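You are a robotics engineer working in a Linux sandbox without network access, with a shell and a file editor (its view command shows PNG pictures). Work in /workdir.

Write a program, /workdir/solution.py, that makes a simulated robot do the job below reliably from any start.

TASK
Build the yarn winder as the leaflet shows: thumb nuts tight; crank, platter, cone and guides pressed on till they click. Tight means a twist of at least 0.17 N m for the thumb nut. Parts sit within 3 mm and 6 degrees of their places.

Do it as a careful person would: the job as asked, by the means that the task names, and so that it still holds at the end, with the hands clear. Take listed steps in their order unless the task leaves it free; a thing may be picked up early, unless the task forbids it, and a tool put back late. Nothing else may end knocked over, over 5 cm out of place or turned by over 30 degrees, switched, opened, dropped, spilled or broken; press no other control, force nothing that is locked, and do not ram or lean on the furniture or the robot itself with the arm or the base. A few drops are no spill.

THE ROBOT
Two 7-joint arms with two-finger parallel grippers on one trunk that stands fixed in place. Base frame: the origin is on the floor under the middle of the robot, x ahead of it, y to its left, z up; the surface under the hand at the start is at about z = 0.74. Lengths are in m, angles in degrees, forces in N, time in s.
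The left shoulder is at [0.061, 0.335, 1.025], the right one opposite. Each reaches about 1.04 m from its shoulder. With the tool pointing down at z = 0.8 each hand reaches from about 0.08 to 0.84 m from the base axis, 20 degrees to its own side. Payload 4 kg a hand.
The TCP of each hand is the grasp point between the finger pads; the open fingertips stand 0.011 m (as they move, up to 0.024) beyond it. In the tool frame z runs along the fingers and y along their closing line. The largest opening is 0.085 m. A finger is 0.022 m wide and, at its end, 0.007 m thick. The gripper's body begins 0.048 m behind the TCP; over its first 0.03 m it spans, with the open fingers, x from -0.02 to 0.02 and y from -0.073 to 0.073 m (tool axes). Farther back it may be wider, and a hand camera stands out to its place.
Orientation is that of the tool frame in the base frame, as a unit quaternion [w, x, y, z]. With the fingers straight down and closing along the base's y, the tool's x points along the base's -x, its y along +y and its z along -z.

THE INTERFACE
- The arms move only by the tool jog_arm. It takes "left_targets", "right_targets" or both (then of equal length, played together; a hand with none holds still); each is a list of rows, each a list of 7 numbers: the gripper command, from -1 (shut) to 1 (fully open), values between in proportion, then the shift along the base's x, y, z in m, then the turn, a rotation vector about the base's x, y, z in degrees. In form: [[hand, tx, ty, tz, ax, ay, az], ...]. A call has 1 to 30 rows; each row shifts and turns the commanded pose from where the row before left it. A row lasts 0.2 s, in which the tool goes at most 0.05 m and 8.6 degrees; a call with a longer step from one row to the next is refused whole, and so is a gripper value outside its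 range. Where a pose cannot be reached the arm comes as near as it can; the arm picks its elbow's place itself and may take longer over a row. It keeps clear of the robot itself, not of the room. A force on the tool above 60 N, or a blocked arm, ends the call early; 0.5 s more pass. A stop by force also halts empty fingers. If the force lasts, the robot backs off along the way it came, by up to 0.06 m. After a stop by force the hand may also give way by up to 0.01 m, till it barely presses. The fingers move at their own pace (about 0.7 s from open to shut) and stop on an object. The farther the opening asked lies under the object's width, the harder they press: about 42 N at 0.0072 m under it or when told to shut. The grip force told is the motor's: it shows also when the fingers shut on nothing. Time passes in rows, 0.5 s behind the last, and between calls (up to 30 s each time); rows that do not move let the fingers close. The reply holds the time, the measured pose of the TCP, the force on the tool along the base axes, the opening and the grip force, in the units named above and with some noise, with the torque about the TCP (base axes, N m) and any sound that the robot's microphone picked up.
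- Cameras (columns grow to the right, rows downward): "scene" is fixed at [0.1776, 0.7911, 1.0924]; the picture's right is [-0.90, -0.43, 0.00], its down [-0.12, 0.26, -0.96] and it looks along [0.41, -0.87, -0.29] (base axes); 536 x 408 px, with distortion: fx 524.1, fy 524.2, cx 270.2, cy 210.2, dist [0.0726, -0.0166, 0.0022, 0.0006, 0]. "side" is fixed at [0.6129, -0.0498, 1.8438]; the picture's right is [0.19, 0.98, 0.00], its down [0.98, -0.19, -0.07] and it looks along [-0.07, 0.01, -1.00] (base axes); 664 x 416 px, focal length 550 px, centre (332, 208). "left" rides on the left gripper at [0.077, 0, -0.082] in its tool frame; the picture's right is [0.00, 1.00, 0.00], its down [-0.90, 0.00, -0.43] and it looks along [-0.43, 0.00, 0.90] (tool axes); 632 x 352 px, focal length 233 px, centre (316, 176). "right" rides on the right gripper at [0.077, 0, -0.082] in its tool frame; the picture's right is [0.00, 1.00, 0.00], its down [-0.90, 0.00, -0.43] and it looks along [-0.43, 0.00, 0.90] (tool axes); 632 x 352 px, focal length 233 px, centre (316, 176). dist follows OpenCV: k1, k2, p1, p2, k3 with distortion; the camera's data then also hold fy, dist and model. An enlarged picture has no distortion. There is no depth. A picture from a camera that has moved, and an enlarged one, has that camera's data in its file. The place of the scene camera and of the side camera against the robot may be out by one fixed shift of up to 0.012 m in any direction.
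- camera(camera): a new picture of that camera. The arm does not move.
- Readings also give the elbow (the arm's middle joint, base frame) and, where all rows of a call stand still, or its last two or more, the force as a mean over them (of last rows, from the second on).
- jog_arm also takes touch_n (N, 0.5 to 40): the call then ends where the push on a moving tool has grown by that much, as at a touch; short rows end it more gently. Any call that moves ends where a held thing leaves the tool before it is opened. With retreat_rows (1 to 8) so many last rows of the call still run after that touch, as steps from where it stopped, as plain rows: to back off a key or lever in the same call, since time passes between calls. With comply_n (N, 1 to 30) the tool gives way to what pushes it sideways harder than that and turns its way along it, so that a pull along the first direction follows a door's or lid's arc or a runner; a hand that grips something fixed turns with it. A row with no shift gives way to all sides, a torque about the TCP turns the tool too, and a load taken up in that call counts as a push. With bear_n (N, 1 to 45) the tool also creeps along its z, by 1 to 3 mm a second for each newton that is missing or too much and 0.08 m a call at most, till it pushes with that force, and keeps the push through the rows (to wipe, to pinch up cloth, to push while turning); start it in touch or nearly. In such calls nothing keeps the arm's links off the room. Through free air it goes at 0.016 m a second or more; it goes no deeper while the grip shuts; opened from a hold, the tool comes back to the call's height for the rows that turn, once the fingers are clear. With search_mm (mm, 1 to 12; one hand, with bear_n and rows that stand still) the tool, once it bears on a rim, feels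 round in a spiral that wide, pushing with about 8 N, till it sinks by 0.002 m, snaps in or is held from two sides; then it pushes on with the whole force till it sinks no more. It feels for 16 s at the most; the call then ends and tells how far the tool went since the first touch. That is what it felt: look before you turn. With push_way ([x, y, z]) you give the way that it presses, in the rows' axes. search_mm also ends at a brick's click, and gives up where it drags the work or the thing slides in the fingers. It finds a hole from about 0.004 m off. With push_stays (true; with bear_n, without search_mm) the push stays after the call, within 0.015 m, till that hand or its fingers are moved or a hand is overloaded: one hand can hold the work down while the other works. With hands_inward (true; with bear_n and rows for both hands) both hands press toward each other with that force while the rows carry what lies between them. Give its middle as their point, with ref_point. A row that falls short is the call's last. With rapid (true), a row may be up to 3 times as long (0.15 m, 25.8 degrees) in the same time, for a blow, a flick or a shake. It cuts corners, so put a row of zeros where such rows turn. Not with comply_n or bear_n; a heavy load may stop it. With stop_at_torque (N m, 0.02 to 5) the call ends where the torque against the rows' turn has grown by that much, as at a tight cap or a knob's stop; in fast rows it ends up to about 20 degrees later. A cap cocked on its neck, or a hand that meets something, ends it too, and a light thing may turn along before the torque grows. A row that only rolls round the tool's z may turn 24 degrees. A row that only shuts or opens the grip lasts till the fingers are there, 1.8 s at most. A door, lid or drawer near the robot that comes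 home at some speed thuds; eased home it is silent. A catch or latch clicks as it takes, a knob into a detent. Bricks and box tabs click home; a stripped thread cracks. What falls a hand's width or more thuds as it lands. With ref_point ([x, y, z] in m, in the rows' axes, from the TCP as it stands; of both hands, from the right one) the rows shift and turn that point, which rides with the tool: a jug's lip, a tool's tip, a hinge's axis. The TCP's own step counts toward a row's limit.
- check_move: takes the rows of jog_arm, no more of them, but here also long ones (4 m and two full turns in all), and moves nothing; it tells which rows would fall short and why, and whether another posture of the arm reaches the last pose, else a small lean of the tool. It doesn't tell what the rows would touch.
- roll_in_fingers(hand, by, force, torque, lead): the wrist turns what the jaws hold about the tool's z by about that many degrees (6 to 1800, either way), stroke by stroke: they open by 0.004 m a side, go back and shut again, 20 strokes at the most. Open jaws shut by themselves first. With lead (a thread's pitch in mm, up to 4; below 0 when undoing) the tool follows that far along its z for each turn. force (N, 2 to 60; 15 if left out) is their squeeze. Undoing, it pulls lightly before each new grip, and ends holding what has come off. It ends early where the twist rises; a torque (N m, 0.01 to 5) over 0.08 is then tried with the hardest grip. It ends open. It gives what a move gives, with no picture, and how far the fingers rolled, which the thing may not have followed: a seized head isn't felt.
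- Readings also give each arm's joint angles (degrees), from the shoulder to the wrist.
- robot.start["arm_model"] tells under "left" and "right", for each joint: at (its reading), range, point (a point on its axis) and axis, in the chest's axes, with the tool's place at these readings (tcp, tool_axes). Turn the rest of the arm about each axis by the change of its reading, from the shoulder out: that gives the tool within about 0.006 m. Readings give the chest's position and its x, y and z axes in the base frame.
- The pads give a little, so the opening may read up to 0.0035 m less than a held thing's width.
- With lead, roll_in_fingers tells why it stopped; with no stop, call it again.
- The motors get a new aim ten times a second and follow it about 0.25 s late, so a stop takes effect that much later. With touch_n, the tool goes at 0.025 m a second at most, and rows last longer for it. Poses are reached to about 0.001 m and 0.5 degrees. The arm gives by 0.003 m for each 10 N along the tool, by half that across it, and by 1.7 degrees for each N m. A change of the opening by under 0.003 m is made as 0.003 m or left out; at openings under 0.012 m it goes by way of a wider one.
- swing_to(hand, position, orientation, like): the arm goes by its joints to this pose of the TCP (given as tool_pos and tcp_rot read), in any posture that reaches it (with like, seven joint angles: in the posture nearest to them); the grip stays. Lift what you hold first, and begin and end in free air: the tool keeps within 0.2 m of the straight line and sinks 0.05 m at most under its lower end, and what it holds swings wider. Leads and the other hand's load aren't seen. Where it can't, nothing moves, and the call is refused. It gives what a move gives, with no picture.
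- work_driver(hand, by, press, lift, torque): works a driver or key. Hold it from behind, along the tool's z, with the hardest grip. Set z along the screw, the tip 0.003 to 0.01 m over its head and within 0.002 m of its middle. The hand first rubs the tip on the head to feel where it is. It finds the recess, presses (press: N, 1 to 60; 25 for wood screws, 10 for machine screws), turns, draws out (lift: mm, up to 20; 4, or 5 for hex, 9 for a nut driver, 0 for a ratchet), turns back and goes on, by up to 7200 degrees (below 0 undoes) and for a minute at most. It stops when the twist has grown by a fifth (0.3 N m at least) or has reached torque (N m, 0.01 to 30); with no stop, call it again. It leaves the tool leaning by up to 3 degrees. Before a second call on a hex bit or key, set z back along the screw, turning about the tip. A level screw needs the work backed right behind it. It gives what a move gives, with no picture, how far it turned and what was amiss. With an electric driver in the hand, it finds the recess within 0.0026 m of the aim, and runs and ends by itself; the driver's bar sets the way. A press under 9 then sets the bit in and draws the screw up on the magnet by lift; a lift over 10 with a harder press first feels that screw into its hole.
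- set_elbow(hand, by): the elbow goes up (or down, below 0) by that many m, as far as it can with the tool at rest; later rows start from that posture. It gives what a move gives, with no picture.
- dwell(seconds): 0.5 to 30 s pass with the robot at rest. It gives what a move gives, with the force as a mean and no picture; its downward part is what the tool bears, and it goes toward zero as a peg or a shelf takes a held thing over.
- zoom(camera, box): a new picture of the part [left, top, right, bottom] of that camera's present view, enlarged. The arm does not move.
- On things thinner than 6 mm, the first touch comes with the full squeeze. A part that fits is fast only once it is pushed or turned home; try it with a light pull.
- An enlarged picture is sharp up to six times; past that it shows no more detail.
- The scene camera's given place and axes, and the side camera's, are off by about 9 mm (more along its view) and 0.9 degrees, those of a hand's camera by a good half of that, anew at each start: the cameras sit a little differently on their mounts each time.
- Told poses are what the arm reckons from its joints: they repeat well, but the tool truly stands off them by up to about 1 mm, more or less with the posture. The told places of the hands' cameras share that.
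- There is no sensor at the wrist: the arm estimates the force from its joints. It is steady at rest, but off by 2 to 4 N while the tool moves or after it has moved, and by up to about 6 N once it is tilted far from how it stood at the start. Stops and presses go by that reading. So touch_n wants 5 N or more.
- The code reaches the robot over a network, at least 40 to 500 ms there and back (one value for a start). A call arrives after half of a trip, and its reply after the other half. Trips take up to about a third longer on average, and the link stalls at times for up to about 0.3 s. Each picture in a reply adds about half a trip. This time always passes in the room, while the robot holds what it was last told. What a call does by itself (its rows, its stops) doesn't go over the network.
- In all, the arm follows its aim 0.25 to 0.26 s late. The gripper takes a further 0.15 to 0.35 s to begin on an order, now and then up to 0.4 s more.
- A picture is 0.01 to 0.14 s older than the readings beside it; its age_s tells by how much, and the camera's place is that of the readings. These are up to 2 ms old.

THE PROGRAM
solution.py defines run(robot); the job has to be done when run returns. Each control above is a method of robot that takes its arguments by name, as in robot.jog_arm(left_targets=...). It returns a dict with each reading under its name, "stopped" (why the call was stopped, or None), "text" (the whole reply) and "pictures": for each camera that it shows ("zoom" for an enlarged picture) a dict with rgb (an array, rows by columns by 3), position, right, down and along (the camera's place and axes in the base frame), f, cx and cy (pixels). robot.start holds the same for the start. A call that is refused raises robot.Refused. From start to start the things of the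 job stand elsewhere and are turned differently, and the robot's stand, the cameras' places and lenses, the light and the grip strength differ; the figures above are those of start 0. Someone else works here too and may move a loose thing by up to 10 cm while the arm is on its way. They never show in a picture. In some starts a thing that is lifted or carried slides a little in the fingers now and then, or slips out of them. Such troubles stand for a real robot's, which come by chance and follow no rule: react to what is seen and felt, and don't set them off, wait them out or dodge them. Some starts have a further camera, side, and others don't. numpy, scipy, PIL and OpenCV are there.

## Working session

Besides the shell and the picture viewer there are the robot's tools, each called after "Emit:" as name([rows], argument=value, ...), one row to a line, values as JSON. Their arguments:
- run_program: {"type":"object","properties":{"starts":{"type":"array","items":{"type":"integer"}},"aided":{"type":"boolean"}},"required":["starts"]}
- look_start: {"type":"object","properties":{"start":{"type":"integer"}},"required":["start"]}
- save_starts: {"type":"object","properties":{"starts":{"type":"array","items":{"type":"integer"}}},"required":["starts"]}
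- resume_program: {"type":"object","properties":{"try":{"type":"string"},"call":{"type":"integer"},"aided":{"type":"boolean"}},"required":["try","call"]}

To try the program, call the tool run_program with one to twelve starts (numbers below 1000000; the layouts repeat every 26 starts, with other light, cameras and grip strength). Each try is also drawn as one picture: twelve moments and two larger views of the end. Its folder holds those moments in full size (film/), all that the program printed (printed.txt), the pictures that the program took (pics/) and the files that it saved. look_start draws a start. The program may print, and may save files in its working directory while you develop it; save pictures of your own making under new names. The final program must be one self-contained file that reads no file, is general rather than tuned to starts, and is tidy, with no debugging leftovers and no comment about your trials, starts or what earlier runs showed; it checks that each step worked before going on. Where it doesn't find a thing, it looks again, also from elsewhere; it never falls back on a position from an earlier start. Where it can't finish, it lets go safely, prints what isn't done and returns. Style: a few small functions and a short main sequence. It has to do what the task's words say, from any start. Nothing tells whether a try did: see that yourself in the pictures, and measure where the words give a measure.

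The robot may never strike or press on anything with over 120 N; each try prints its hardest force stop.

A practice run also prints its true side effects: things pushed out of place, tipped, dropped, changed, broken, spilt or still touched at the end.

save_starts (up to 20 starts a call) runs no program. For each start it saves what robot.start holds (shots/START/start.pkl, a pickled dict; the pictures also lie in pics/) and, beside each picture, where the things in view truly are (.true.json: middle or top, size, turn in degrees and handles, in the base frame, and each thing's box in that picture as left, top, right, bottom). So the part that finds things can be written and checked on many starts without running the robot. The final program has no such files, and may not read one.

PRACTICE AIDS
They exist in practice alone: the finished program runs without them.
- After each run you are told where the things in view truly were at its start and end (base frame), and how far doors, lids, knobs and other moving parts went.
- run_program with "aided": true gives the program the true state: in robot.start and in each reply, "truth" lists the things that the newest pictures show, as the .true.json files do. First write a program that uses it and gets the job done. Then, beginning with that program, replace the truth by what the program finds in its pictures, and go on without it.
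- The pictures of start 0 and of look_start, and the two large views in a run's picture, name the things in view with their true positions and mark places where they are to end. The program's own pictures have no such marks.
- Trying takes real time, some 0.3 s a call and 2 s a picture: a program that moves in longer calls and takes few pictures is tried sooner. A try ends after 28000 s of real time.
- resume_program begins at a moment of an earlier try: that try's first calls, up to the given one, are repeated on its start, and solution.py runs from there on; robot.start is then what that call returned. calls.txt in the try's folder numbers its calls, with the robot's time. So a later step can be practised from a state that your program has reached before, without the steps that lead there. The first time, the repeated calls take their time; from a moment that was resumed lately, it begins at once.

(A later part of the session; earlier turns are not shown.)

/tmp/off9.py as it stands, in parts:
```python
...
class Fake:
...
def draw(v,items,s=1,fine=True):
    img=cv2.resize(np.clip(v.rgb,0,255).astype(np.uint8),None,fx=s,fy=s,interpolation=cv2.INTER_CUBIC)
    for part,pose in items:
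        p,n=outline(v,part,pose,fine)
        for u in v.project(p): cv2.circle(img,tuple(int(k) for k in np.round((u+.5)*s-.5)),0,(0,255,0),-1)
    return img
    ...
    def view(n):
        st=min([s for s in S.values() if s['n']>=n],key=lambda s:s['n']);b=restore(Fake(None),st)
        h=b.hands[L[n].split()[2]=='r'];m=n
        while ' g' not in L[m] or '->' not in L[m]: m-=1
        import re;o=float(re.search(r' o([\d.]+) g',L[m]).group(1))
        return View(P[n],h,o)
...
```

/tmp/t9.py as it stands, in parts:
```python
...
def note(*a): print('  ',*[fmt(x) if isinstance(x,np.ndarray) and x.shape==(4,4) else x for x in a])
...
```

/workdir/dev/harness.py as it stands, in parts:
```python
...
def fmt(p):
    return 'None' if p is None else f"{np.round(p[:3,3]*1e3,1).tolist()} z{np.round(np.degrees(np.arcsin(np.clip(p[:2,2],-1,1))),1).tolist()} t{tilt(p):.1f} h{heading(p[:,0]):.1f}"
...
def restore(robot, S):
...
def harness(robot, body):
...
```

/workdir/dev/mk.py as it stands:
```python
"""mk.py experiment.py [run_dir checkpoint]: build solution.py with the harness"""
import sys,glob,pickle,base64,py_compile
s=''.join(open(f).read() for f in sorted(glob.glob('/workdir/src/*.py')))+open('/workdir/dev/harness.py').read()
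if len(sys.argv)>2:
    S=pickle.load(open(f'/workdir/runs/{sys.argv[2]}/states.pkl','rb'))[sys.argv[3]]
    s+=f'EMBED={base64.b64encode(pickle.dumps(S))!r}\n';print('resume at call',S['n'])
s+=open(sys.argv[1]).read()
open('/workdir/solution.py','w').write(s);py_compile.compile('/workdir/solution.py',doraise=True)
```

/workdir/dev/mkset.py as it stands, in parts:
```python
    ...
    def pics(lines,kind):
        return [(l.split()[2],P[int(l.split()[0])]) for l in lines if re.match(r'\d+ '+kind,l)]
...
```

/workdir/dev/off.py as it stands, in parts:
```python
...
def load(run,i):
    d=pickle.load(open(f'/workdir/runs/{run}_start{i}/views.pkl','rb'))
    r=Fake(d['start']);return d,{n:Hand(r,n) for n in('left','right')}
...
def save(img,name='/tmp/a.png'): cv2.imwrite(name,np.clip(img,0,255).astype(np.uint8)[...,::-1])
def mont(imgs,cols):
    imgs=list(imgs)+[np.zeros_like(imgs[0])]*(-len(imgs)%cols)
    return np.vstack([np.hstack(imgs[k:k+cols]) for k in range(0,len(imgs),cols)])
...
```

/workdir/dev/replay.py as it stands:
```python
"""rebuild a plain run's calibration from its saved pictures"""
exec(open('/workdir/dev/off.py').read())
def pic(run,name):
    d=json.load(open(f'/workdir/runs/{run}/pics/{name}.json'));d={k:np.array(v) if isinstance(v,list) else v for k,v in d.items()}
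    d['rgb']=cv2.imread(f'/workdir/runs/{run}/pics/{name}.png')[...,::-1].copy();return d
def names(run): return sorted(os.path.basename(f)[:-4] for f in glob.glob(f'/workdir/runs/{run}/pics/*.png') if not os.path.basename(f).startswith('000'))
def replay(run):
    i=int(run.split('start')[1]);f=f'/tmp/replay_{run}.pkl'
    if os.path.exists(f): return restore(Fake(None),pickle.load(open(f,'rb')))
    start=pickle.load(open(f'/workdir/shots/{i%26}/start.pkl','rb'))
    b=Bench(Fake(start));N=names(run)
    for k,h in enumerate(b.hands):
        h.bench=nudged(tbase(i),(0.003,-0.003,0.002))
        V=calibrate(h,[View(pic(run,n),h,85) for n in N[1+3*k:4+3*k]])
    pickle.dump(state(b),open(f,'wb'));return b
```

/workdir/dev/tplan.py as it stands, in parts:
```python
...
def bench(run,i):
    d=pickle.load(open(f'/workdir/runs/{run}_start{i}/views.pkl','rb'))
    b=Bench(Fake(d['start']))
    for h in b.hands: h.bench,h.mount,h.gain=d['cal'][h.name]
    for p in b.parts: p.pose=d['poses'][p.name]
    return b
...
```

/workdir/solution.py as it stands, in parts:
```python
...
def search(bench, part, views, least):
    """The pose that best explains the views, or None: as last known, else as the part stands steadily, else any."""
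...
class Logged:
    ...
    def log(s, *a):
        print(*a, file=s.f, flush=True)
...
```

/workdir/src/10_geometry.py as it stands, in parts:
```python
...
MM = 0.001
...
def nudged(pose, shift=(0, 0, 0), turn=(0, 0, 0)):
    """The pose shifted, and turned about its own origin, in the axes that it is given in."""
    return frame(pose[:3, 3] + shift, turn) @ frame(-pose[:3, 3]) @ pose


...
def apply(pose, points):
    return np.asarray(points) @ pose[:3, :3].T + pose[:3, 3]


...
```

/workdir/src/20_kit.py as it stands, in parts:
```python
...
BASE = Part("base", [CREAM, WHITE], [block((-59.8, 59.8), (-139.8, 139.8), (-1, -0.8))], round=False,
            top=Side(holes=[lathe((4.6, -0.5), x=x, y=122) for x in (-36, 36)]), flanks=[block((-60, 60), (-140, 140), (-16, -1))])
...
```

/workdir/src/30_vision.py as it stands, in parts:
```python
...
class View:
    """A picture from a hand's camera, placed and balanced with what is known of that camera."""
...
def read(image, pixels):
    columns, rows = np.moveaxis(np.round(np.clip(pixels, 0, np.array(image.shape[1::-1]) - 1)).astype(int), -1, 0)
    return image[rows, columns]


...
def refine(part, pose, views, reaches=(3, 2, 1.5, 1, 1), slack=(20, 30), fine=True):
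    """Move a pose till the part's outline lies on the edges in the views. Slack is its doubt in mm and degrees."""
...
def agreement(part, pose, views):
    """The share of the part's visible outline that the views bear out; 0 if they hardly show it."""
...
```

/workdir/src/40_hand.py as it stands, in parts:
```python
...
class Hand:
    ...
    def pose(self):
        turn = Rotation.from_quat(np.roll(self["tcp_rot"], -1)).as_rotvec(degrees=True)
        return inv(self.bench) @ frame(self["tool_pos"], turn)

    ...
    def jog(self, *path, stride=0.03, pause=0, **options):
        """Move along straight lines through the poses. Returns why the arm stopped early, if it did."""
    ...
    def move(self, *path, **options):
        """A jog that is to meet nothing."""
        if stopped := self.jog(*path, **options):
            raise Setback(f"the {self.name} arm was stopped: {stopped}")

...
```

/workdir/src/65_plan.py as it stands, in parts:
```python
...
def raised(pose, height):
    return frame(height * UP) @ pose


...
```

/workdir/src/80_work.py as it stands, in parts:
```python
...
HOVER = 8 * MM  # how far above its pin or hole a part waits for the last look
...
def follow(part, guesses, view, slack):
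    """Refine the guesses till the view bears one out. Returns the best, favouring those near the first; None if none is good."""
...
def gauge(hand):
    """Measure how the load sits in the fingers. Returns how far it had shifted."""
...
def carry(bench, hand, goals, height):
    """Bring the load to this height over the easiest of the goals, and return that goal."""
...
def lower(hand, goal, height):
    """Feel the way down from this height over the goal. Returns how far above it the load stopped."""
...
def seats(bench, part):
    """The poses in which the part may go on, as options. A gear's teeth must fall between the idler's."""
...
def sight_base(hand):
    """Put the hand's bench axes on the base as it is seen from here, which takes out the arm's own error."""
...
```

```bash
cd /workdir && cut -c1-210 runs/026_start46/log.txt | sed 's/stopped in row//' | head -70
```

```text
419 1209s dwell r seconds=0.5 -> [93.5, -374.1, 143.2] t0.5 h-65.7 F [0.2, -2.0, -1.7] T [0.35, -0.04, 0.08] o15.6 g51  
420 1210s dwell r seconds=0.5 -> [93.5, -374.1, 143.2] t0.5 h-65.7 F [0.1, -2.0, -1.5] T [0.34, -0.06, 0.08] o15.6 g51  
421 zoom r
   # gauge [0.0, -0.0, 107.2] z[-0.0, -0.0] t180.0 h-90.0
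   # follow near yarn guide [94.4, -374.2, 35.1] z[0.3, 1.2] t1.2 h114.0 0.95
422 1213s jog_arm r rows=5 g-1.00 [0.0, 0.0, 137.5] [0.0, 0.0, 0.0] -> [92.9, -374.7, 280.2] t0.5 h-65.8 F [1.3, -1.9, 0.1] T [0.33, 0.02, 0.04] o15.6 g51  
423 1215s swing_to r  -> [82.2, -119.9, 280.4] t0.6 h-56.6 F [1.5, -2.1, 1.4] T [0.4, 0.17, 0.22] o15.6 g51  
424 1216s swing_to r  -> [-38.2, 119.9, 280.7] t1.0 h-44.9 F [1.3, -2.6, 0.9] T [0.47, 0.18, 0.14] o15.6 g51  
425 1219s jog_arm r rows=8 g-1.00 [-0.0, -0.0, -140.0] [0.0, -0.0, -0.0] -> [-37.9, 120.1, 140.5] t0.8 h-45.0 F [0.5, -2.5, 1.1] T [0.27, -0.13, 0.11] o15.6 g50  
426 1220s jog_arm r rows=5 g-1.00 [0.0, 0.0, -25.0] [0.0, 0.0, 0.0] -> [-38.0, 120.0, 115.4] t0.8 h-45.0 F [1.8, -0.5, 2.2] T [0.09, 0.32, 0.06] o15.6 g51  
427 zoom r
   # gauge [1.0, 1.0, 107.8] z[0.8, -0.5] t179.1 h-89.9
   # follow near yarn guide [-37.1, 123.0, 7.6] z[-0.1, 0.1] t0.1 h134.7 0.95
428 camera r
   # base [0.1, 0.9, 1.2] z[-0.1, 0.3] t0.3 h-0.2 0.8
429 1222s jog_arm r rows=2 g-1.00 [0.6, 0.9, -2.7] [0.1, 0.0, -0.1] -> [-37.6, 120.4, 111.8] t0.9 h-44.7 F [0.1, 0.9, 1.2] T [-0.12, -0.06, 0.0] o15.6 g51  
430 1224s jog_arm r touch_n=8 rows=13 g-1.00 [0.0, 0.0, -19.0] [0.0, 0.0, 0.0] -> [-37.6, 120.3, 106.7] t0.8 h-44.7 F [-0.7, -0.2, 1.9] T [0.05, -0.16, 0.08] o15.6 g51  9 (right hand): TOUCH 
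   # short 10.86
431 1225s jog_arm r rows=2 g-1.00 [0.0, 0.0, 5.1] [0.0, 0.0, 0.0] -> [-37.7, 120.1, 112.1] t0.9 h-44.7 F [0.7, -1.1, -0.4] T [0.27, 0.13, 0.06] o15.6 g51  
432 1226s jog_arm r rows=2 g-1.00 [0.9, 0.7, 0.0] [0.2, -0.0, -0.0] -> [-36.6, 120.7, 111.5] t0.8 h-44.7 F [0.9, -2.4, -0.2] T [0.42, 0.16, 0.12] o15.6 g51  
433 1228s jog_arm r touch_n=8 rows=13 g-1.00 [0.0, 0.0, -19.0] [0.0, 0.0, 0.0] -> [-36.0, 121.0, 107.1] t0.8 h-44.7 F [1.9, -1.9, 1.0] T [0.34, 0.24, 0.08] o15.6 g51  9 (right hand): TOUCH 
   # short 11.26
434 1229s jog_arm r rows=2 g-1.00 [0.0, 0.0, 4.7] [0.0, 0.0, 0.0] -> [-36.7, 120.9, 111.5] t0.8 h-44.7 F [1.0, -0.8, -0.6] T [0.21, 0.13, 0.03] o15.6 g51  
435 1230s jog_arm r rows=3 g-1.00 [-2.6, -1.8, 0.0] [0.2, -0.0, -0.0] -> [-39.0, 118.8, 112.3] t1.3 h-44.7 F [1.5, 0.6, 0.9] T [-0.03, 0.1, 0.15] o15.6 g51  
436 1233s jog_arm r touch_n=8 rows=13 g-1.00 [0.0, 0.0, -19.0] [0.0, 0.0, 0.0] -> [-38.9, 119.0, 106.9] t1.2 h-44.7 F [1.2, -1.3, 2.0] T [0.23, 0.17, 0.03] o15.6 g51  9 (right hand): TOUCH 
   # short 11.06
437 1234s jog_arm r rows=2 g-1.00 [0.0, 0.0, 4.9] [0.0, 0.0, 0.0] -> [-39.0, 119.1, 111.7] t1.3 h-44.7 F [0.1, -0.7, -0.1] T [0.08, -0.07, 0.1] o15.6 g51  
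438 1235s jog_arm r rows=2 g-1.00 [0.9, 2.4, 0.0] [-0.3, -0.2, -0.0] -> [-38.9, 121.3, 111.3] t1.2 h-44.7 F [-0.2, -0.8, -1.2] T [0.09, -0.14, 0.08] o15.6 g50  
439 1237s jog_arm r touch_n=8 rows=13 g-1.00 [0.0, 0.0, -19.0] [0.0, 0.0, 0.0] -> [-38.8, 121.3, 106.9] t1.2 h-44.7 F [0.9, 0.5, 1.4] T [-0.01, 0.07, 0.16] o15.6 g51  8 (right hand): TOUCH 
   # short 11.06
440 1238s jog_arm r rows=2 g-1.00 [0.0, 0.0, 4.9] [0.0, 0.0, 0.0] -> [-38.9, 121.4, 111.7] t1.2 h-44.7 F [2.0, -3.0, -1.2] T [0.49, 0.22, 0.14] o15.6 g51  
441 1239s jog_arm r rows=2 g-1.00 [1.5, -2.4, 0.0] [-0.0, 0.5, -0.0] -> [-36.9, 119.4, 111.6] t0.9 h-44.7 F [1.1, -2.6, 1.1] T [0.52, 0.08, 0.03] o15.6 g50  
442 1241s jog_arm r touch_n=8 rows=13 g-1.00 [0.0, 0.0, -19.0] [0.0, 0.0, 0.0] -> [-37.0, 119.9, 106.9] t0.9 h-44.7 F [2.3, -1.7, 0.2] T [0.31, 0.32, 0.11] o15.6 g51  9 (right hand): TOUCH 
   # short 11.06
443 1242s jog_arm r rows=2 g-1.00 [0.0, 0.0, 4.9] [0.0, 0.0, 0.0] -> [-37.0, 119.0, 111.7] t0.9 h-44.7 F [-0.2, -2.3, -0.1] T [0.48, -0.12, 0.13] o15.6 g50  
444 1243s jog_arm r rows=2 g-1.00 [-1.9, 0.6, 0.0] [0.1, 0.1, -0.0] -> [-38.8, 119.5, 112.0] t1.4 h-44.7 F [1.5, -1.3, 1.0] T [0.31, 0.1, 0.13] o15.6 g51  
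445 1246s jog_arm r touch_n=8 rows=13 g-1.00 [0.0, 0.0, -19.0] [0.0, 0.0, 0.0] -> [-38.4, 119.6, 106.9] t1.2 h-44.7 F [0.9, -0.1, 2.5] T [0.14, 0.08, 0.21] o15.6 g51  9 (right hand): TOUCH 
   # short 11.06
446 1247s jog_arm r rows=2 g-1.00 [0.0, 0.0, 4.9] [0.0, 0.0, 0.0] -> [-38.7, 120.0, 112.1] t1.4 h-44.7 F [1.1, -1.6, -1.7] T [0.37, 0.19, 0.13] o15.6 g51  
447 1248s jog_arm r rows=2 g-1.00 [2.0, 0.2, 0.0] [-0.3, -0.2, -0.0] -> [-36.6, 119.9, 112.0] t0.9 h-44.7 F [2.4, -2.8, -0.5] T [0.31, 0.23, 0.1] o15.6 g51  
448 1250s jog_arm r touch_n=8 rows=13 g-1.00 [0.0, 0.0, -19.0] [0.0, 0.0, 0.0] -> [-36.5, 120.3, 106.8] t0.9 h-44.7 F [0.6, -1.8, 1.7] T [0.31, 0.03, 0.11] o15.6 g50  8 (right hand): TOUCH 
   # short 10.96
449 1251s jog_arm r rows=2 g-1.00 [0.0, 0.0, 5.0] [0.0, 0.0, 0.0] -> [-37.0, 120.0, 111.6] t0.9 h-44.7 F [0.0, -0.7, -0.6] T [0.14, -0.05, 0.03] o15.6 g51  
450 1252s jog_arm r rows=2 g-1.00 [1.0, 0.4, 0.0] [0.1, 0.1, -0.0] -> [-36.0, 120.2, 111.2] t0.9 h-44.7 F [-0.4, -1.5, 0.8] T [0.32, -0.07, -0.07] o15.6 g50  
451 1254s jog_arm r touch_n=8 rows=13 g-1.00 [0.0, 0.0, -19.0] [0.0, 0.0, 0.0] -> [-35.7, 120.5, 106.7] t0.7 h-44.7 F [1.2, -0.3, 0.9] T [0.11, 0.12, 0.1] o15.6 g51  9 (right hand): TOUCH 
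   # short 10.86
452 1255s jog_arm r rows=2 g-1.00 [0.0, 0.0, 5.1] [0.0, 0.0, 0.0] -> [-36.1, 120.2, 111.6] t0.9 h-44.7 F [0.5, 1.2, -1.4] T [-0.2, 0.13, 0.07] o15.6 g50  
453 1256s jog_arm r rows=3 g-1.00 [-4.1, -0.9, 0.0] [0.3, 0.0, -0.0] -> [-39.7, 119.5, 112.0] t1.4 h-45.2 F [1.3, -0.6, 0.3] T [0.08, 0.03, 0.1] o15.6 g50  
454 1258s jog_arm r touch_n=8 rows=13 g-1.00 [0.0, 0.0, -19.0] [0.0, 0.0, 0.0] -> [-39.7, 119.4, 106.9] t1.4 h-45.2 F [1.6, -1.9, 1.2] T [0.2, 0.2, 0.09] o15.6 g51  8 (right hand): TOUCH 
   # short 11.06
455 1259s jog_arm r rows=2 g-1.00 [0.0, 0.0, 4.9] [0.0, 0.0, 0.0] -> [-40.1, 119.1, 111.4] t1.4 h-45.2 F [0.4, -1.6, -2.4] T [0.24, 0.06, 0.0] o15.6 g50  
456 1261s jog_arm r rows=3 g-1.00 [2.7, 2.9, 0.0] [-0.4, -0.2, 0.4] -> [-37.6, 122.3, 111.0] t0.9 h-44.7 F [0.7, -2.9, 0.2] T [0.48, 0.04, 0.09] o15.6 g50  
457 1263s jog_arm r touch_n=8 rows=13 g-1.00 [0.0, 0.0, -19.0] [0.0, 0.0, 0.0] -> [-37.3, 122.6, 106.8] t0.9 h-44.7 F [0.8, -2.1, 3.0] T [0.1, -0.08, 0.09] o15.6 g51  8 (right hand): TOUCH 
   # short 10.96
458 1264s jog_arm r rows=2 g-1.00 [0.0, 0.0, 5.0] [0.0, 0.0, 0.0] -> [-37.7, 122.3, 111.5] t0.9 h-44.7 F [1.4, -1.2, -0.9] T [0.32, 0.2, 0.08] o15.6 g50  
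459 1265s jog_arm r rows=3 g-1.00 [-1.0, -4.6, 0.0] [0.1, 0.1, -0.0] -> [-38.6, 117.8, 111.2] t0.9 h-44.7 F [0.2, 0.1, -0.6] T [-0.01, 0.1, 0.1] o15.6 g51  
460 1267s jog_arm r touch_n=8 rows=13 g-1.00 [0.0, 0.0, -19.0] [0.0, 0.0, 0.0] -> [-38.3, 118.0, 106.6] t0.9 h-44.7 F [2.6, -1.2, 2.4] T [0.28, 0.39, 0.16] o15.6 g51  8 (right hand): TOUCH 
   # short 10.76
461 1268s jog_arm r rows=2 g-1.00 [0.0, 0.0, 5.2] [0.0, 0.0, 0.0] -> [-38.4, 117.9, 111.6] t0.9 h-44.7 F [2.0, -1.5, 0.1] T [0.3, 0.26, 0.15] o15.6 g51  
462 1269s jog_arm r rows=2 g-1.00 [2.2, 0.5, 0.0] [0.1, 0.1, -0.0] -> [-36.2, 118.3, 112.0] t1.4 h-44.7 F [1.0, -0.1, 1.1] T [0.03, 0.02, 0.08] o15.6 g51  
463 1271s jog_arm r touch_n=8 rows=13 g-1.00 [0.0, 0.0, -19.0] [0.0, 0.0, 0.0] -> [-36.1, 118.3, 106.7] t1.4 h-44.7 F [1.3, -1.7, 2.0] T [0.13, 0.03, 0.1] o15.6 g50  8 (right hand): TOUCH 
   # short 10.86
464 1272s jog_arm r rows=2 g-1.00 [0.0, 0.0, 5.1] [0.0, 0.0, 0.0] -> [-36.0, 118.5, 112.1] t1.4 h-44.7 F [1.0, -1.6, -0.1] T [0.32, 0.01, 0.01] o15.6 g51  
465 1273s jog_arm r rows=3 g-1.00 [-3.1, 3.5, 0.0] [-0.4, -0.2, -0.0] -> [-39.4, 121.8, 111.7] t0.9 h-44.7 F [1.2, -2.6, 0.6] T [0.42, 0.08, 0.07] o15.6 g51  
466 1276s jog_arm r touch_n=8 rows=13 g-1.00 [0.0, 0.0, -19.0] [0.0, 0.0, 0.0] -> [-39.2, 122.2, 106.5] t0.9 h-44.7 F [1.6, -1.2, 1.1] T [0.15, 0.19, -0.06] o15.6 g51  9 (right hand): TOUCH 
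   # short 10.66
467 1277s jog_arm r rows=2 g-1.00 [0.0, 0.0, 5.3] [0.0, 0.0, 0.0] -> [-39.3, 122.0, 112.1] t0.9 h-44.7 F [0.5, -1.6, -2.3] T [0.21, 0.08, 0.11] o15.6 g50  
468 1278s jog_arm r rows=3 g-1.00 [-0.3, -3.9, 0.0] [0.1, 0.1, -0.0] -> [-40.3, 117.9, 111.8] t0.9 h-44.7 F [1.1, -0.7, -0.3] T [0.09, 0.26, 0.19] o15.6 g51  
469 1280s jog_arm r touch_n=8 rows=13 g-1.00 [0.0, 0.0, -19.0] [0.0, 0.0, 0.0] -> [-39.6, 117.7, 106.4] t0.9 h-44.7 F [0.0, -1.8, 2.1] T [0.17, 0.04, 0.26] o15.6 g51  8 (right hand): TOUCH 
   # short 10.56
```

```bash
cd /workdir && cat > dev/e8.py <<'E'
def body(b):
    R=b.hands[0].robot;h=b.hands[1];part=h.load
    for x in b.hands:
        x.reading=R.dwell(seconds=0.5);x.aim=x.bench@x.pose
    gauge(h)
    goal=carry(b,h,seats(b,part),part.lead_in+HOVER);gauge(h);sight_base(h)
    for shift in [(0,0,0),(1,0,0),(2,0,0),(1,-1,0),(2,-1,0),(0,-1,0)]:
        short=lower(h,nudged(goal,MM*np.array(shift)),part.lead_in+HOVER/2)
        note('tip',h.pose@inv(h.hold.pose))
        h.view(apply(goal,(0,0,0.012)),0.01)
        note('truth',[(o['name'],o['centre']) for o in R.truth if 'guide' in o['name'] or 'base' in o['name']])
        h.move(raised(h.pose,part.lead_in+HOVER/2-short),stride=0.003)
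def run(robot): harness(robot,body)
E
python3 dev/mk.py dev/e8.py x46 a
```

```text
resume at call 418
```

Emit:
resume_program(try="025_start46", call=418, aided=true)

```text
start 46: the program ran to its end; ended at 1253 s after 34 calls; force stops 0; side effects: yw guide1 is still touched; picture: runs/027_start46/film.png
truly, at the start (base frame, m): large gear middle [0.462, -0.242, 0.773], turned -86.0 degrees; idler gear middle [0.617, 0.335, 0.76], turned 111.0 degrees; small gear middle [0.528, 0.332, 0.775], turned -54.0 degrees; gear plate middle [0.723, -0.048, 0.765], turned -90.0 degrees; thumb nut middle [0.661, 0.402, 0.749], turned 119.0 degrees; yarn guide middle [0.683, 0.335, 0.803], turned -90.0 degrees; thumb nut middle [0.635, -0.48, 0.749], turned 163.0 degrees; yarn guide middle [0.683, -0.415, 0.803], turned -90.0 degrees; crank middle [0.57, -0.25, 0.761], turned -1.0 degrees; platter middle [0.461, 0.124, 0.759], turned 28.0 degrees; winding cone middle [0.683, -0.255, 0.795], turned -90.0 degrees; winder base middle [0.588, -0.04, 0.779], turned -90.0 degrees; yarn winder board middle [0.623, -0.04, 0.753], turned -90.0 degrees; pink tray middle [0.558, -0.595, 0.751], turned 0.0 degrees
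truly, at the end (base frame, m): large gear middle [0.588, -0.1, 0.793], turned -73.0 degrees; gear plate middle [0.587, -0.059, 0.792], turned -90.0 degrees; thumb nut middle [0.588, 0.038, 0.802], turned -144.0 degrees; yarn guide middle [0.624, 0.082, 0.807], turned -131.0 degrees; thumb nut middle [0.588, -0.154, 0.802], turned 88.0 degrees; yarn guide middle [0.55, 0.082, 0.824], turned -62.0 degrees; crank middle [0.588, -0.122, 0.831], turned -89.0 degrees; platter middle [0.588, -0.003, 0.825], turned 18.0 degrees; winding cone middle [0.588, -0.003, 0.871], turned -73.0 degrees; winder base middle [0.588, -0.04, 0.779], turned -90.0 degrees; yarn winder board middle [0.623, -0.04, 0.753], turned -90.0 degrees; yarn winder leaflet middle [0.878, -0.028, 0.873], turned -88.0 degrees
```

```bash
cd /workdir && grep -E "# |touch_n" runs/027_start46/log.txt | cut -c1-200; cat > /tmp/t11.py <<'E'
exec(open('/workdir/dev/off.py').read())
P=pickle.load(open('runs/027_start46/pics.pkl','rb'));ks=sorted(P)[-6:]
save(mont([P[k]['rgb'][:,140:492] for k in ks],3))
E
python3 /tmp/t11.py
```

```text
   # gauge [0.0, -0.0, 107.2] z[-0.0, -0.0] t180.0 h-90.0
   # follow near yarn guide [94.4, -373.9, 35.3] z[0.4, 1.2] t1.3 h113.8 0.92
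   # gauge [1.0, 1.0, 107.7] z[0.9, -0.5] t179.0 h-89.7
   # follow near yarn guide [-37.4, 123.5, 7.8] z[-0.1, -0.1] t0.1 h134.7 0.95
   # base [-0.0, 0.8, 0.9] z[-0.1, 0.2] t0.2 h-0.1 0.79
430 1224s jog_arm r touch_n=8 rows=13 g-1.00 [0.0, 0.0, -19.0] [0.0, 0.0, 0.0] -> [-36.5, 120.3, 106.9] t1.0 h-44.8 F [-0.5, -2.2, 0.8] T [0.21, -0.05, 0.1] o15.6 g50 stopped in row 10 (right hand): T
   # short 10.9
   # tip [-34.9, 122.1, -1.1] z[-0.0, -0.0] t0.1 h134.9
   # truth [('yarn guide', [0.624, 0.082, 0.807]), ('yarn guide', [0.552, 0.083, 0.819]), ('winder base', [0.588, -0.04, 0.779])]
434 1229s jog_arm r touch_n=8 rows=13 g-1.00 [0.0, 0.0, -19.0] [0.0, 0.0, 0.0] -> [-37.4, 120.4, 107.1] t1.0 h-44.8 F [0.6, -2.5, 1.3] T [0.3, 0.16, 0.18] o15.6 g50 stopped in row 7 (right hand): TOUC
   # short 11.1
   # tip [-35.8, 122.2, -0.9] z[-0.0, -0.0] t0.1 h134.9
   # truth [('yarn guide', [0.624, 0.082, 0.807]), ('yarn guide', [0.551, 0.083, 0.819]), ('winder base', [0.588, -0.04, 0.779])]
438 1234s jog_arm r touch_n=8 rows=13 g-1.00 [0.0, 0.0, -19.0] [0.0, 0.0, 0.0] -> [-35.3, 119.6, 95.6] t1.0 h-44.8 F [0.7, -0.6, 2.4] T [0.09, 0.03, 0.2] o15.6 g51 stopped in row 13 (right hand): TOUC
   # short -0.4
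   # tip [-33.7, 121.4, -12.4] z[-0.0, -0.0] t0.1 h134.9
   # truth [('yarn guide', [0.624, 0.082, 0.807]), ('yarn guide', [0.553, 0.082, 0.808]), ('winder base', [0.588, -0.04, 0.779])]
442 1240s jog_arm r touch_n=8 rows=13 g-1.00 [0.0, 0.0, -19.0] [0.0, 0.0, 0.0] -> [-36.4, 119.7, 95.7] t0.7 h-44.3 F [0.5, -3.0, 5.7] T [0.39, 0.09, 0.12] o15.6 g51  
   # short -0.3
   # tip [-35.3, 121.0, -12.3] z[0.2, 0.2] t0.3 h135.4
   # truth [('yarn guide', [0.624, 0.082, 0.807]), ('yarn guide', [0.552, 0.082, 0.808]), ('winder base', [0.588, -0.04, 0.779])]
446 1247s jog_arm r touch_n=8 rows=13 g-1.00 [0.0, 0.0, -19.0] [0.0, 0.0, 0.0] -> [-35.6, 119.9, 95.5] t0.8 h-44.3 F [-0.1, -2.5, 5.5] T [0.21, 0.11, 0.23] o15.6 g50  
   # short -0.5
   # tip [-34.6, 121.4, -12.5] z[0.3, 0.1] t0.3 h135.4
   # truth [('yarn guide', [0.624, 0.082, 0.807]), ('yarn guide', [0.552, 0.082, 0.808]), ('winder base', [0.588, -0.04, 0.779])]
450 1252s jog_arm r touch_n=8 rows=13 g-1.00 [0.0, 0.0, -19.0] [0.0, 0.0, 0.0] -> [-37.3, 120.6, 107.3] t0.8 h-44.1 F [1.4, -1.0, 1.6] T [0.21, 0.09, 0.18] o15.6 g51 stopped in row 7 (right hand): TOU
   # short 11.3
   # tip [-36.3, 122.1, -0.7] z[0.3, 0.1] t0.3 h135.5
   # truth [('yarn guide', [0.624, 0.082, 0.807]), ('yarn guide', [0.55, 0.083, 0.819]), ('winder base', [0.588, -0.04, 0.779])]
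```

View /tmp/a.png

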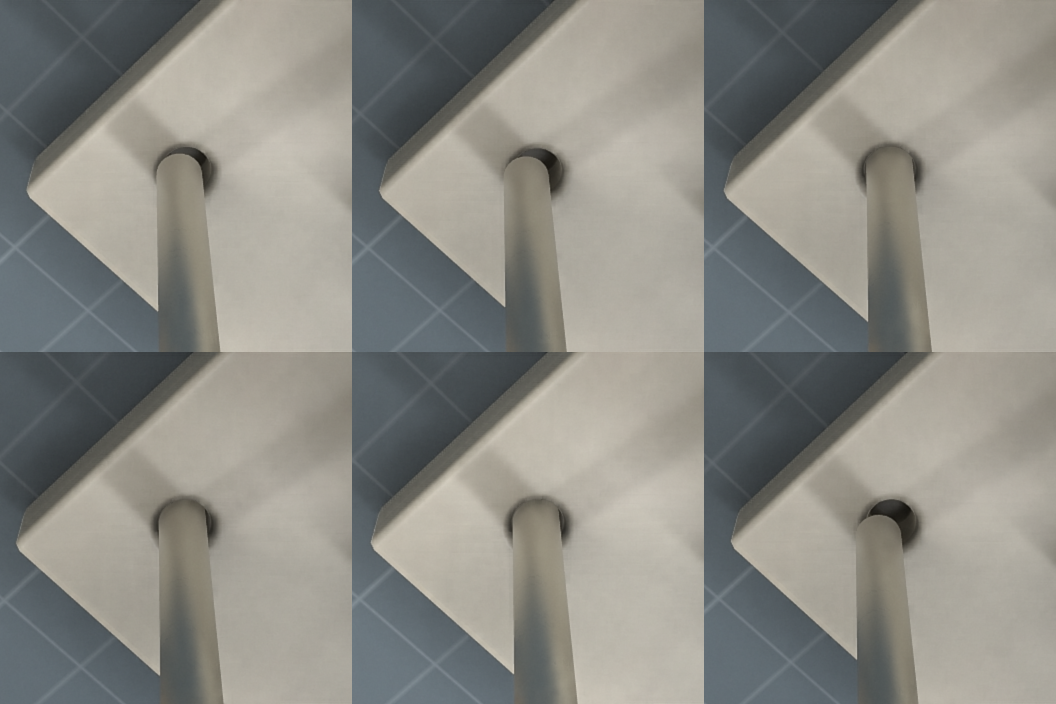

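```bash
cd /workdir; grep -l "search_mm" -r dev runs/*/solution.py 2>/dev/null | head; python3 - <<'E'
import glob,re,collections
C=collections.defaultdict(list)
for f in sorted(glob.glob('/workdir/runs/0*/log.txt')):
    if not 16<=int(f[14:17])<=24: continue
    name=None;n=None
    for l in open(f):
        m=re.search(r'# follow (.*?) (\[|None)',l)
        if '# base' in l: n=0
        elif '# short' in l and n is not None: n+=1
        elif (m or 'SETBACK' in l) and n is not None:
            C[name].append(n);n=None
        if m: name=m.group(1)
for k,v in C.items(): print(k,len(v),sorted(collections.Counter(v).items()))
E
```

```text
dev/e2.py
dev/e3.py
runs/010_start1/solution.py
runs/010_start3/solution.py
runs/010_start5/solution.py
runs/011_start1/solution.py
runs/011_start12/solution.py
runs/011_start3/solution.py
runs/012_start3/solution.py
runs/013_start3/solution.py
idler gear 23 [(1, 21), (2, 1), (4, 1)]
small gear 23 [(1, 23)]
large gear 23 [(1, 15), (2, 1), (3, 3), (4, 1), (5, 1), (6, 2)]
gear plate 18 [(1, 16), (4, 1), (17, 1)]
left thumb nut 23 [(1, 14), (3, 2), (4, 4), (5, 3)]
right thumb nut 22 [(1, 9), (5, 5), (6, 3), (13, 2), (14, 1), (15, 1), (19, 1)]
crank 21 [(1, 18), (2, 2), (6, 1)]
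platter 18 [(1, 17), (19, 1)]
winding cone 30 [(1, 24), (4, 1), (19, 5)]
far yarn guide 36 [(1, 15), (2, 2), (3, 6), (5, 1), (6, 2), (7, 1), (10, 1), (12, 1), (16, 2), (18, 1), (19, 3), (29, 1)]
near yarn guide 30 [(1, 14), (3, 4), (4, 3), (6, 1), (9, 2), (16, 1), (19, 5)]
```

```bash
cd /workdir && grep -n -B12 -A12 "search_mm" runs/013_start3/solution.py | head -70; grep -h "search_mm" runs/01[0-3]*/log.txt | cut -c1-420 | head -30
```

```text
1079-        if part.name=='crank': goals=[(abs(a)/200,part.seat@spin(a)) for a in range(-165,181,15)]
1080-        hand,tool,hold=plan(part,goals,b.hands,b.obstacles(part),(0,) if 'nut' in part.name else range(-90,91,10))
1081-        note(part.name,hand.name,'lean',tilt(hold.pose@DOWN),hold.pose)
1082-        take(b,part,hand,tool,hold)
1083-        click=b.parts.index(part)>5
1084-        lead=part.lead_in+0.012*(click and 'guide' not in part.name)
1085-        goal=hover(b,hand,goals,lead)
1086-        checkpoint(b,'hover '+part.name)
1087-        lower(hand,goal,lead)
1088-        if click and not hand.reading['stopped']:
1089-            hand.jog(nudged(hand.pose,-0.02*UP),stride=0.0015,touch_n=8);note('short',short_of(hand,goal)/MM)
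1090-        if short_of(hand,goal)>2*MM and 'nut' not in part.name and not click:
1091:            hand.jog(pause=5,bear_n=10,search_mm=4,push_way=[0,0,-1]); note('short',short_of(hand,goal)/MM)
1092-        close_look(hand,part,goal)
1093-        if 'nut' in part.name:
1094-            for k in range(8):
1095-                if hand.call('roll_in_fingers',hand=hand.name,by=1800,lead=1,torque=0.25): break
1096-        now=hand.pose@inv(hand.hold.pose) if click else goal
1097-        let_go(hand)
1098-        v=close_look(hand,part,now)
1099-        part.pose,sc=follow(part,[now],v,(3,LEVEL if not click else 5)); note('placed',part.pose,sc); part.seated=True
1100-        if click:
1101-            checkpoint(b,'loose '+part.name)
1102-            top=part.corners[norm(part.corners[:,:2],axis=1)<0.02][:,2].max()
1103-            point=np.append(part.seat[:2,3],now[2,3]+top)
```

```bash
cd /workdir && cat > dev/e8.py <<'E'
def body(b):
    R=b.hands[0].robot;h=b.hands[1];part=h.load
    for x in b.hands:
        x.reading=R.dwell(seconds=0.5);x.aim=x.bench@x.pose
    gauge(h)
    goal=carry(b,h,seats(b,part),part.lead_in+HOVER);gauge(h);sight_base(h)
    for shift in [(-1,1,0),(-1,-2,0),(4,1,0),(3,-4,0),(-2,0,0),(2,3,0)]:
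        short=lower(h,nudged(goal,MM*np.array(shift)),part.lead_in+HOVER/2)
        note('tip',h.pose@inv(h.hold.pose))
        if short>part.play:
            h.jog(pause=3,bear_n=8,search_mm=5,push_way=[0,0,-1]);h.aim=h.bench@h.pose
            note('after',h.pose@inv(h.hold.pose))
        short=(h.pose-goal@h.hold.pose)[2,3]
        h.move(raised(h.pose,part.lead_in+HOVER-short),stride=0.003,pause=2)
        note('slid',gauge(h)/MM)
def run(robot): harness(robot,body)
E
python3 dev/mk.py dev/e8.py x46 a
```

```text
resume at call 418
```

Emit:
resume_program(try="025_start46", call=418)

```text
start 46: the program ran to its end; ended at 1314 s after 40 calls; force stops 0; side effects: yw guide1 is still touched; picture: runs/028_start46/film.png
truly, at the start (base frame, m): large gear middle [0.462, -0.242, 0.773], turned -86.0 degrees; idler gear middle [0.617, 0.335, 0.76], turned 111.0 degrees; small gear middle [0.528, 0.332, 0.775], turned -54.0 degrees; gear plate middle [0.723, -0.048, 0.765], turned -90.0 degrees; thumb nut middle [0.661, 0.402, 0.749], turned 119.0 degrees; yarn guide middle [0.683, 0.335, 0.803], turned -90.0 degrees; thumb nut middle [0.635, -0.48, 0.749], turned 163.0 degrees; yarn guide middle [0.683, -0.415, 0.803], turned -90.0 degrees; crank middle [0.57, -0.25, 0.761], turned -1.0 degrees; platter middle [0.461, 0.124, 0.759], turned 28.0 degrees; winding cone middle [0.683, -0.255, 0.795], turned -90.0 degrees; winder base middle [0.588, -0.04, 0.779], turned -90.0 degrees; yarn winder board middle [0.623, -0.04, 0.753], turned -90.0 degrees; pink tray middle [0.558, -0.595, 0.751], turned 0.0 degrees
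truly, at the end (base frame, m): large gear middle [0.588, -0.1, 0.793], turned -73.0 degrees; small gear middle [0.588, -0.003, 0.793], turned -93.0 degrees; gear plate middle [0.587, -0.059, 0.792], turned -90.0 degrees; thumb nut middle [0.588, 0.038, 0.802], turned -144.0 degrees; yarn guide middle [0.625, 0.082, 0.807], turned -132.0 degrees; thumb nut middle [0.588, -0.154, 0.802], turned 88.0 degrees; yarn guide middle [0.555, 0.081, 0.828], turned -59.0 degrees; crank middle [0.588, -0.122, 0.831], turned -89.0 degrees; platter middle [0.588, -0.003, 0.825], turned 18.0 degrees; winding cone middle [0.588, -0.003, 0.871], turned -73.0 degrees; winder base middle [0.588, -0.04, 0.779], turned -90.0 degrees; yarn winder board middle [0.623, -0.04, 0.753], turned -90.0 degrees; yarn winder leaflet middle [0.878, -0.028, 0.873], turned -88.0 degrees
```

```bash
cd /workdir && grep -E "# (short|tip|after|slid)|search_mm|Trace|Error" runs/028_start46/log.txt | cut -c1-460
```

```text
   # short 11.43
   # tip [-36.7, 123.7, -0.6] z[0.0, -0.1] t0.1 h135.2
431 1233s jog_arm r bear_n=8 search_mm=5 push_way=[0, 0, -1] rows=3 g-1.00 [0.0, 0.0, 0.0] [0.0, 0.0, 0.0] -> [-33.8, 119.4, 94.7] t1.1 h-44.9 F [2.5, -1.2, 2.6] T [0.13, 0.37, 0.09] o15.1 g50 the right tool went since the first touch: [0.0044, -0.0024, -0.0123] | stopped in row 3 (right hand): it sank and bears again, or is held from two sides; the commanded pose is now the measured one ['the right tool went since the first touch']
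   # after [-34.1, 120.9, -13.2] z[1.0, 0.2] t1.1 h134.9
   # slid 1.09
   # short 11.15
   # tip [-37.3, 119.8, -0.9] z[0.1, 0.0] t0.1 h135.1
436 1251s jog_arm r bear_n=8 search_mm=5 push_way=[0, 0, -1] rows=3 g-1.00 [0.0, 0.0, 0.0] [0.0, 0.0, 0.0] -> [-33.2, 116.1, 94.2] t2.8 h-44.8 F [-1.4, 0.6, 2.3] T [-0.08, -0.18, 0.09] o15.1 g50 the right tool went since the first touch: [0.0058, -0.0019, -0.0124] | stopped in row 3 (right hand): it sank and bears again, or is held from two sides; the commanded pose is now the measured one ['the right tool went since the first touch']
   # after [-34.1, 121.0, -13.1] z[1.4, -1.5] t2.1 h134.8
   # slid 1.54
   # short 11.24
   # tip [-31.5, 123.3, -0.8] z[-0.2, 0.2] t0.3 h135.2
441 1264s jog_arm r bear_n=8 search_mm=5 push_way=[0, 0, -1] rows=3 g-1.00 [0.0, 0.0, 0.0] [0.0, 0.0, 0.0] -> [-40.5, 119.3, 99.5] t2.4 h-44.6 F [1.1, -2.6, -1.8] T [0.06, -0.06, 0.18] o15.1 g51 the right tool went since the first touch: [-0.0068, -0.0023, -0.0062] | stopped in row 3 (right hand): it sank and bears again, or is held from two sides; the commanded pose is now the measured one ['the right tool went since the first touch']
   # after [-37.1, 120.0, -7.0] z[-0.7, 0.8] t1.1 h134.8
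   # slid 2.04
   # short 11.48
   # tip [-32.7, 119.0, -0.5] z[-0.2, -0.5] t0.5 h134.9
446 1280s jog_arm r bear_n=8 search_mm=5 push_way=[0, 0, -1] rows=3 g-1.00 [0.0, 0.0, 0.0] [0.0, 0.0, 0.0] -> [-42.5, 117.7, 93.3] t2.3 h-44.4 F [2.4, -1.3, 2.7] T [0.0, 0.17, 0.04] o15.1 g51 the right tool went since the first touch: [-0.0073, 0.0021, -0.0121] | stopped in row 3 (right hand): it sank and bears again, or is held from two sides; the commanded pose is now the measured one ['the right tool went since the first touch']
   # after [-37.3, 117.9, -12.4] z[-1.6, 1.2] t2.1 h135.1
   # slid 4.13
   # short 11.23
   # tip [-37.6, 121.8, -0.8] z[0.2, -0.1] t0.2 h135.0
451 1297s jog_arm r bear_n=8 search_mm=5 push_way=[0, 0, -1] rows=3 g-1.00 [0.0, 0.0, 0.0] [0.0, 0.0, 0.0] -> [-33.5, 116.3, 92.7] t2.9 h-44.4 F [-0.1, -0.8, 1.8] T [0.15, 0.08, 0.14] o15.1 g51 the right tool went since the first touch: [0.0056, -0.0034, -0.0123] | stopped in row 3 (right hand): it sank and bears again, or is held from two sides; the commanded pose is now the measured one ['the right tool went since the first touch']
   # after [-35.0, 119.3, -13.0] z[1.8, -0.5] t1.9 h135.0
   # slid 1.43
   # short 11.58
   # tip [-33.7, 126.0, -0.4] z[0.0, 0.0] t0.1 h134.9
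456 1312s jog_arm r bear_n=8 search_mm=5 push_way=[0, 0, -1] rows=3 g-1.00 [0.0, 0.0, 0.0] [0.0, 0.0, 0.0] -> [-32.5, 117.6, 92.2] t2.8 h-44.4 F [0.0, -1.4, 1.9] T [0.22, -0.08, 0.05] o15.1 g51 the right tool went since the first touch: [0.0032, -0.0059, -0.012] | stopped in row 3 (right hand): it sank and bears again, or is held from two sides; the commanded pose is now the measured one ['the right tool went since the first touch']
   # after [-33.8, 121.2, -12.5] z[1.8, -0.7] t2.0 h134.9
   # slid 1.6
```

```bash
cd /workdir && cat > /tmp/t12.py <<'E'
exec(open('/workdir/dev/replay.py').read())
def note(*a): pass
S=pickle.load(open('runs/x46/states.pkl','rb'))['a'];b=restore(Fake(None),S);h=b.hands[1];part=h.load
P=pickle.load(open('runs/027_start46/pics.pkl','rb'));print(sorted(P))
z,w=View(P[427],h,15.6),View(P[428],h,15.6)
q=follow(part,[z.tool@inv(h.hold.pose)],z,(5,5));print('tip',fmt(q))
ims=[]
for name,V in (('wide',[w]),('zoom',[z]),('both',[z,w])):
    for sl in ((2,.3),(2,(.02,.02,.3))):
        base=refine(BASE,np.eye(4),V,(6,4,3,2,1.5,1),sl);print(name,sl,fmt(base),'hole',apply(base,(-.036,.122,0))*1e3,agreement(BASE,base,V))
base=refine(BASE,np.eye(4),[w],(6,4,3,2,1.5,1),(2,.3))
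save(np.vstack([draw(z,[(part,q),(BASE,base)],3)[100:700,500:1700],draw(w,[(part,q),(BASE,base)],4)[200:900,1100:2300]]))
E
python3 /tmp/t12.py
```

```text
[421, 427, 428, 431, 435, 439, 443, 447, 451]
tip [-37.4, 123.4, 7.7] z[-0.1, -0.1] t0.2 h135.0
wide (2, 0.3) [-0.0, 0.8, 0.9] z[-0.1, 0.2] t0.2 h-0.1 hole [-35.7464 122.9163   0.3458] 0.7862772
wide (2, (0.02, 0.02, 0.3)) [0.0, 0.9, 0.6] z[-0.0, 0.0] t0.0 h-0.1 hole [-35.7434 123.0032   0.6146] 0.7334239
zoom (2, 0.3) [0.2, 1.3, 0.3] z[-0.0, 0.1] t0.1 h-0.0 hole [-35.7223 123.3148   0.026 ] 0.6426432
zoom (2, (0.02, 0.02, 0.3)) [0.2, 1.3, 0.1] z[-0.0, 0.0] t0.0 h-0.0 hole [-35.697  123.3447   0.1428] 0.64248574
both (2, 0.3) [0.0, 1.2, 0.8] z[-0.1, 0.3] t0.3 h-0.1 hole [-35.6819 123.2577   0.0816] 0.7167625
both (2, (0.02, 0.02, 0.3)) [0.1, 1.3, 0.4] z[-0.0, 0.0] t0.0 h-0.1 hole [-35.6456 123.366    0.3811] 0.6793216
```

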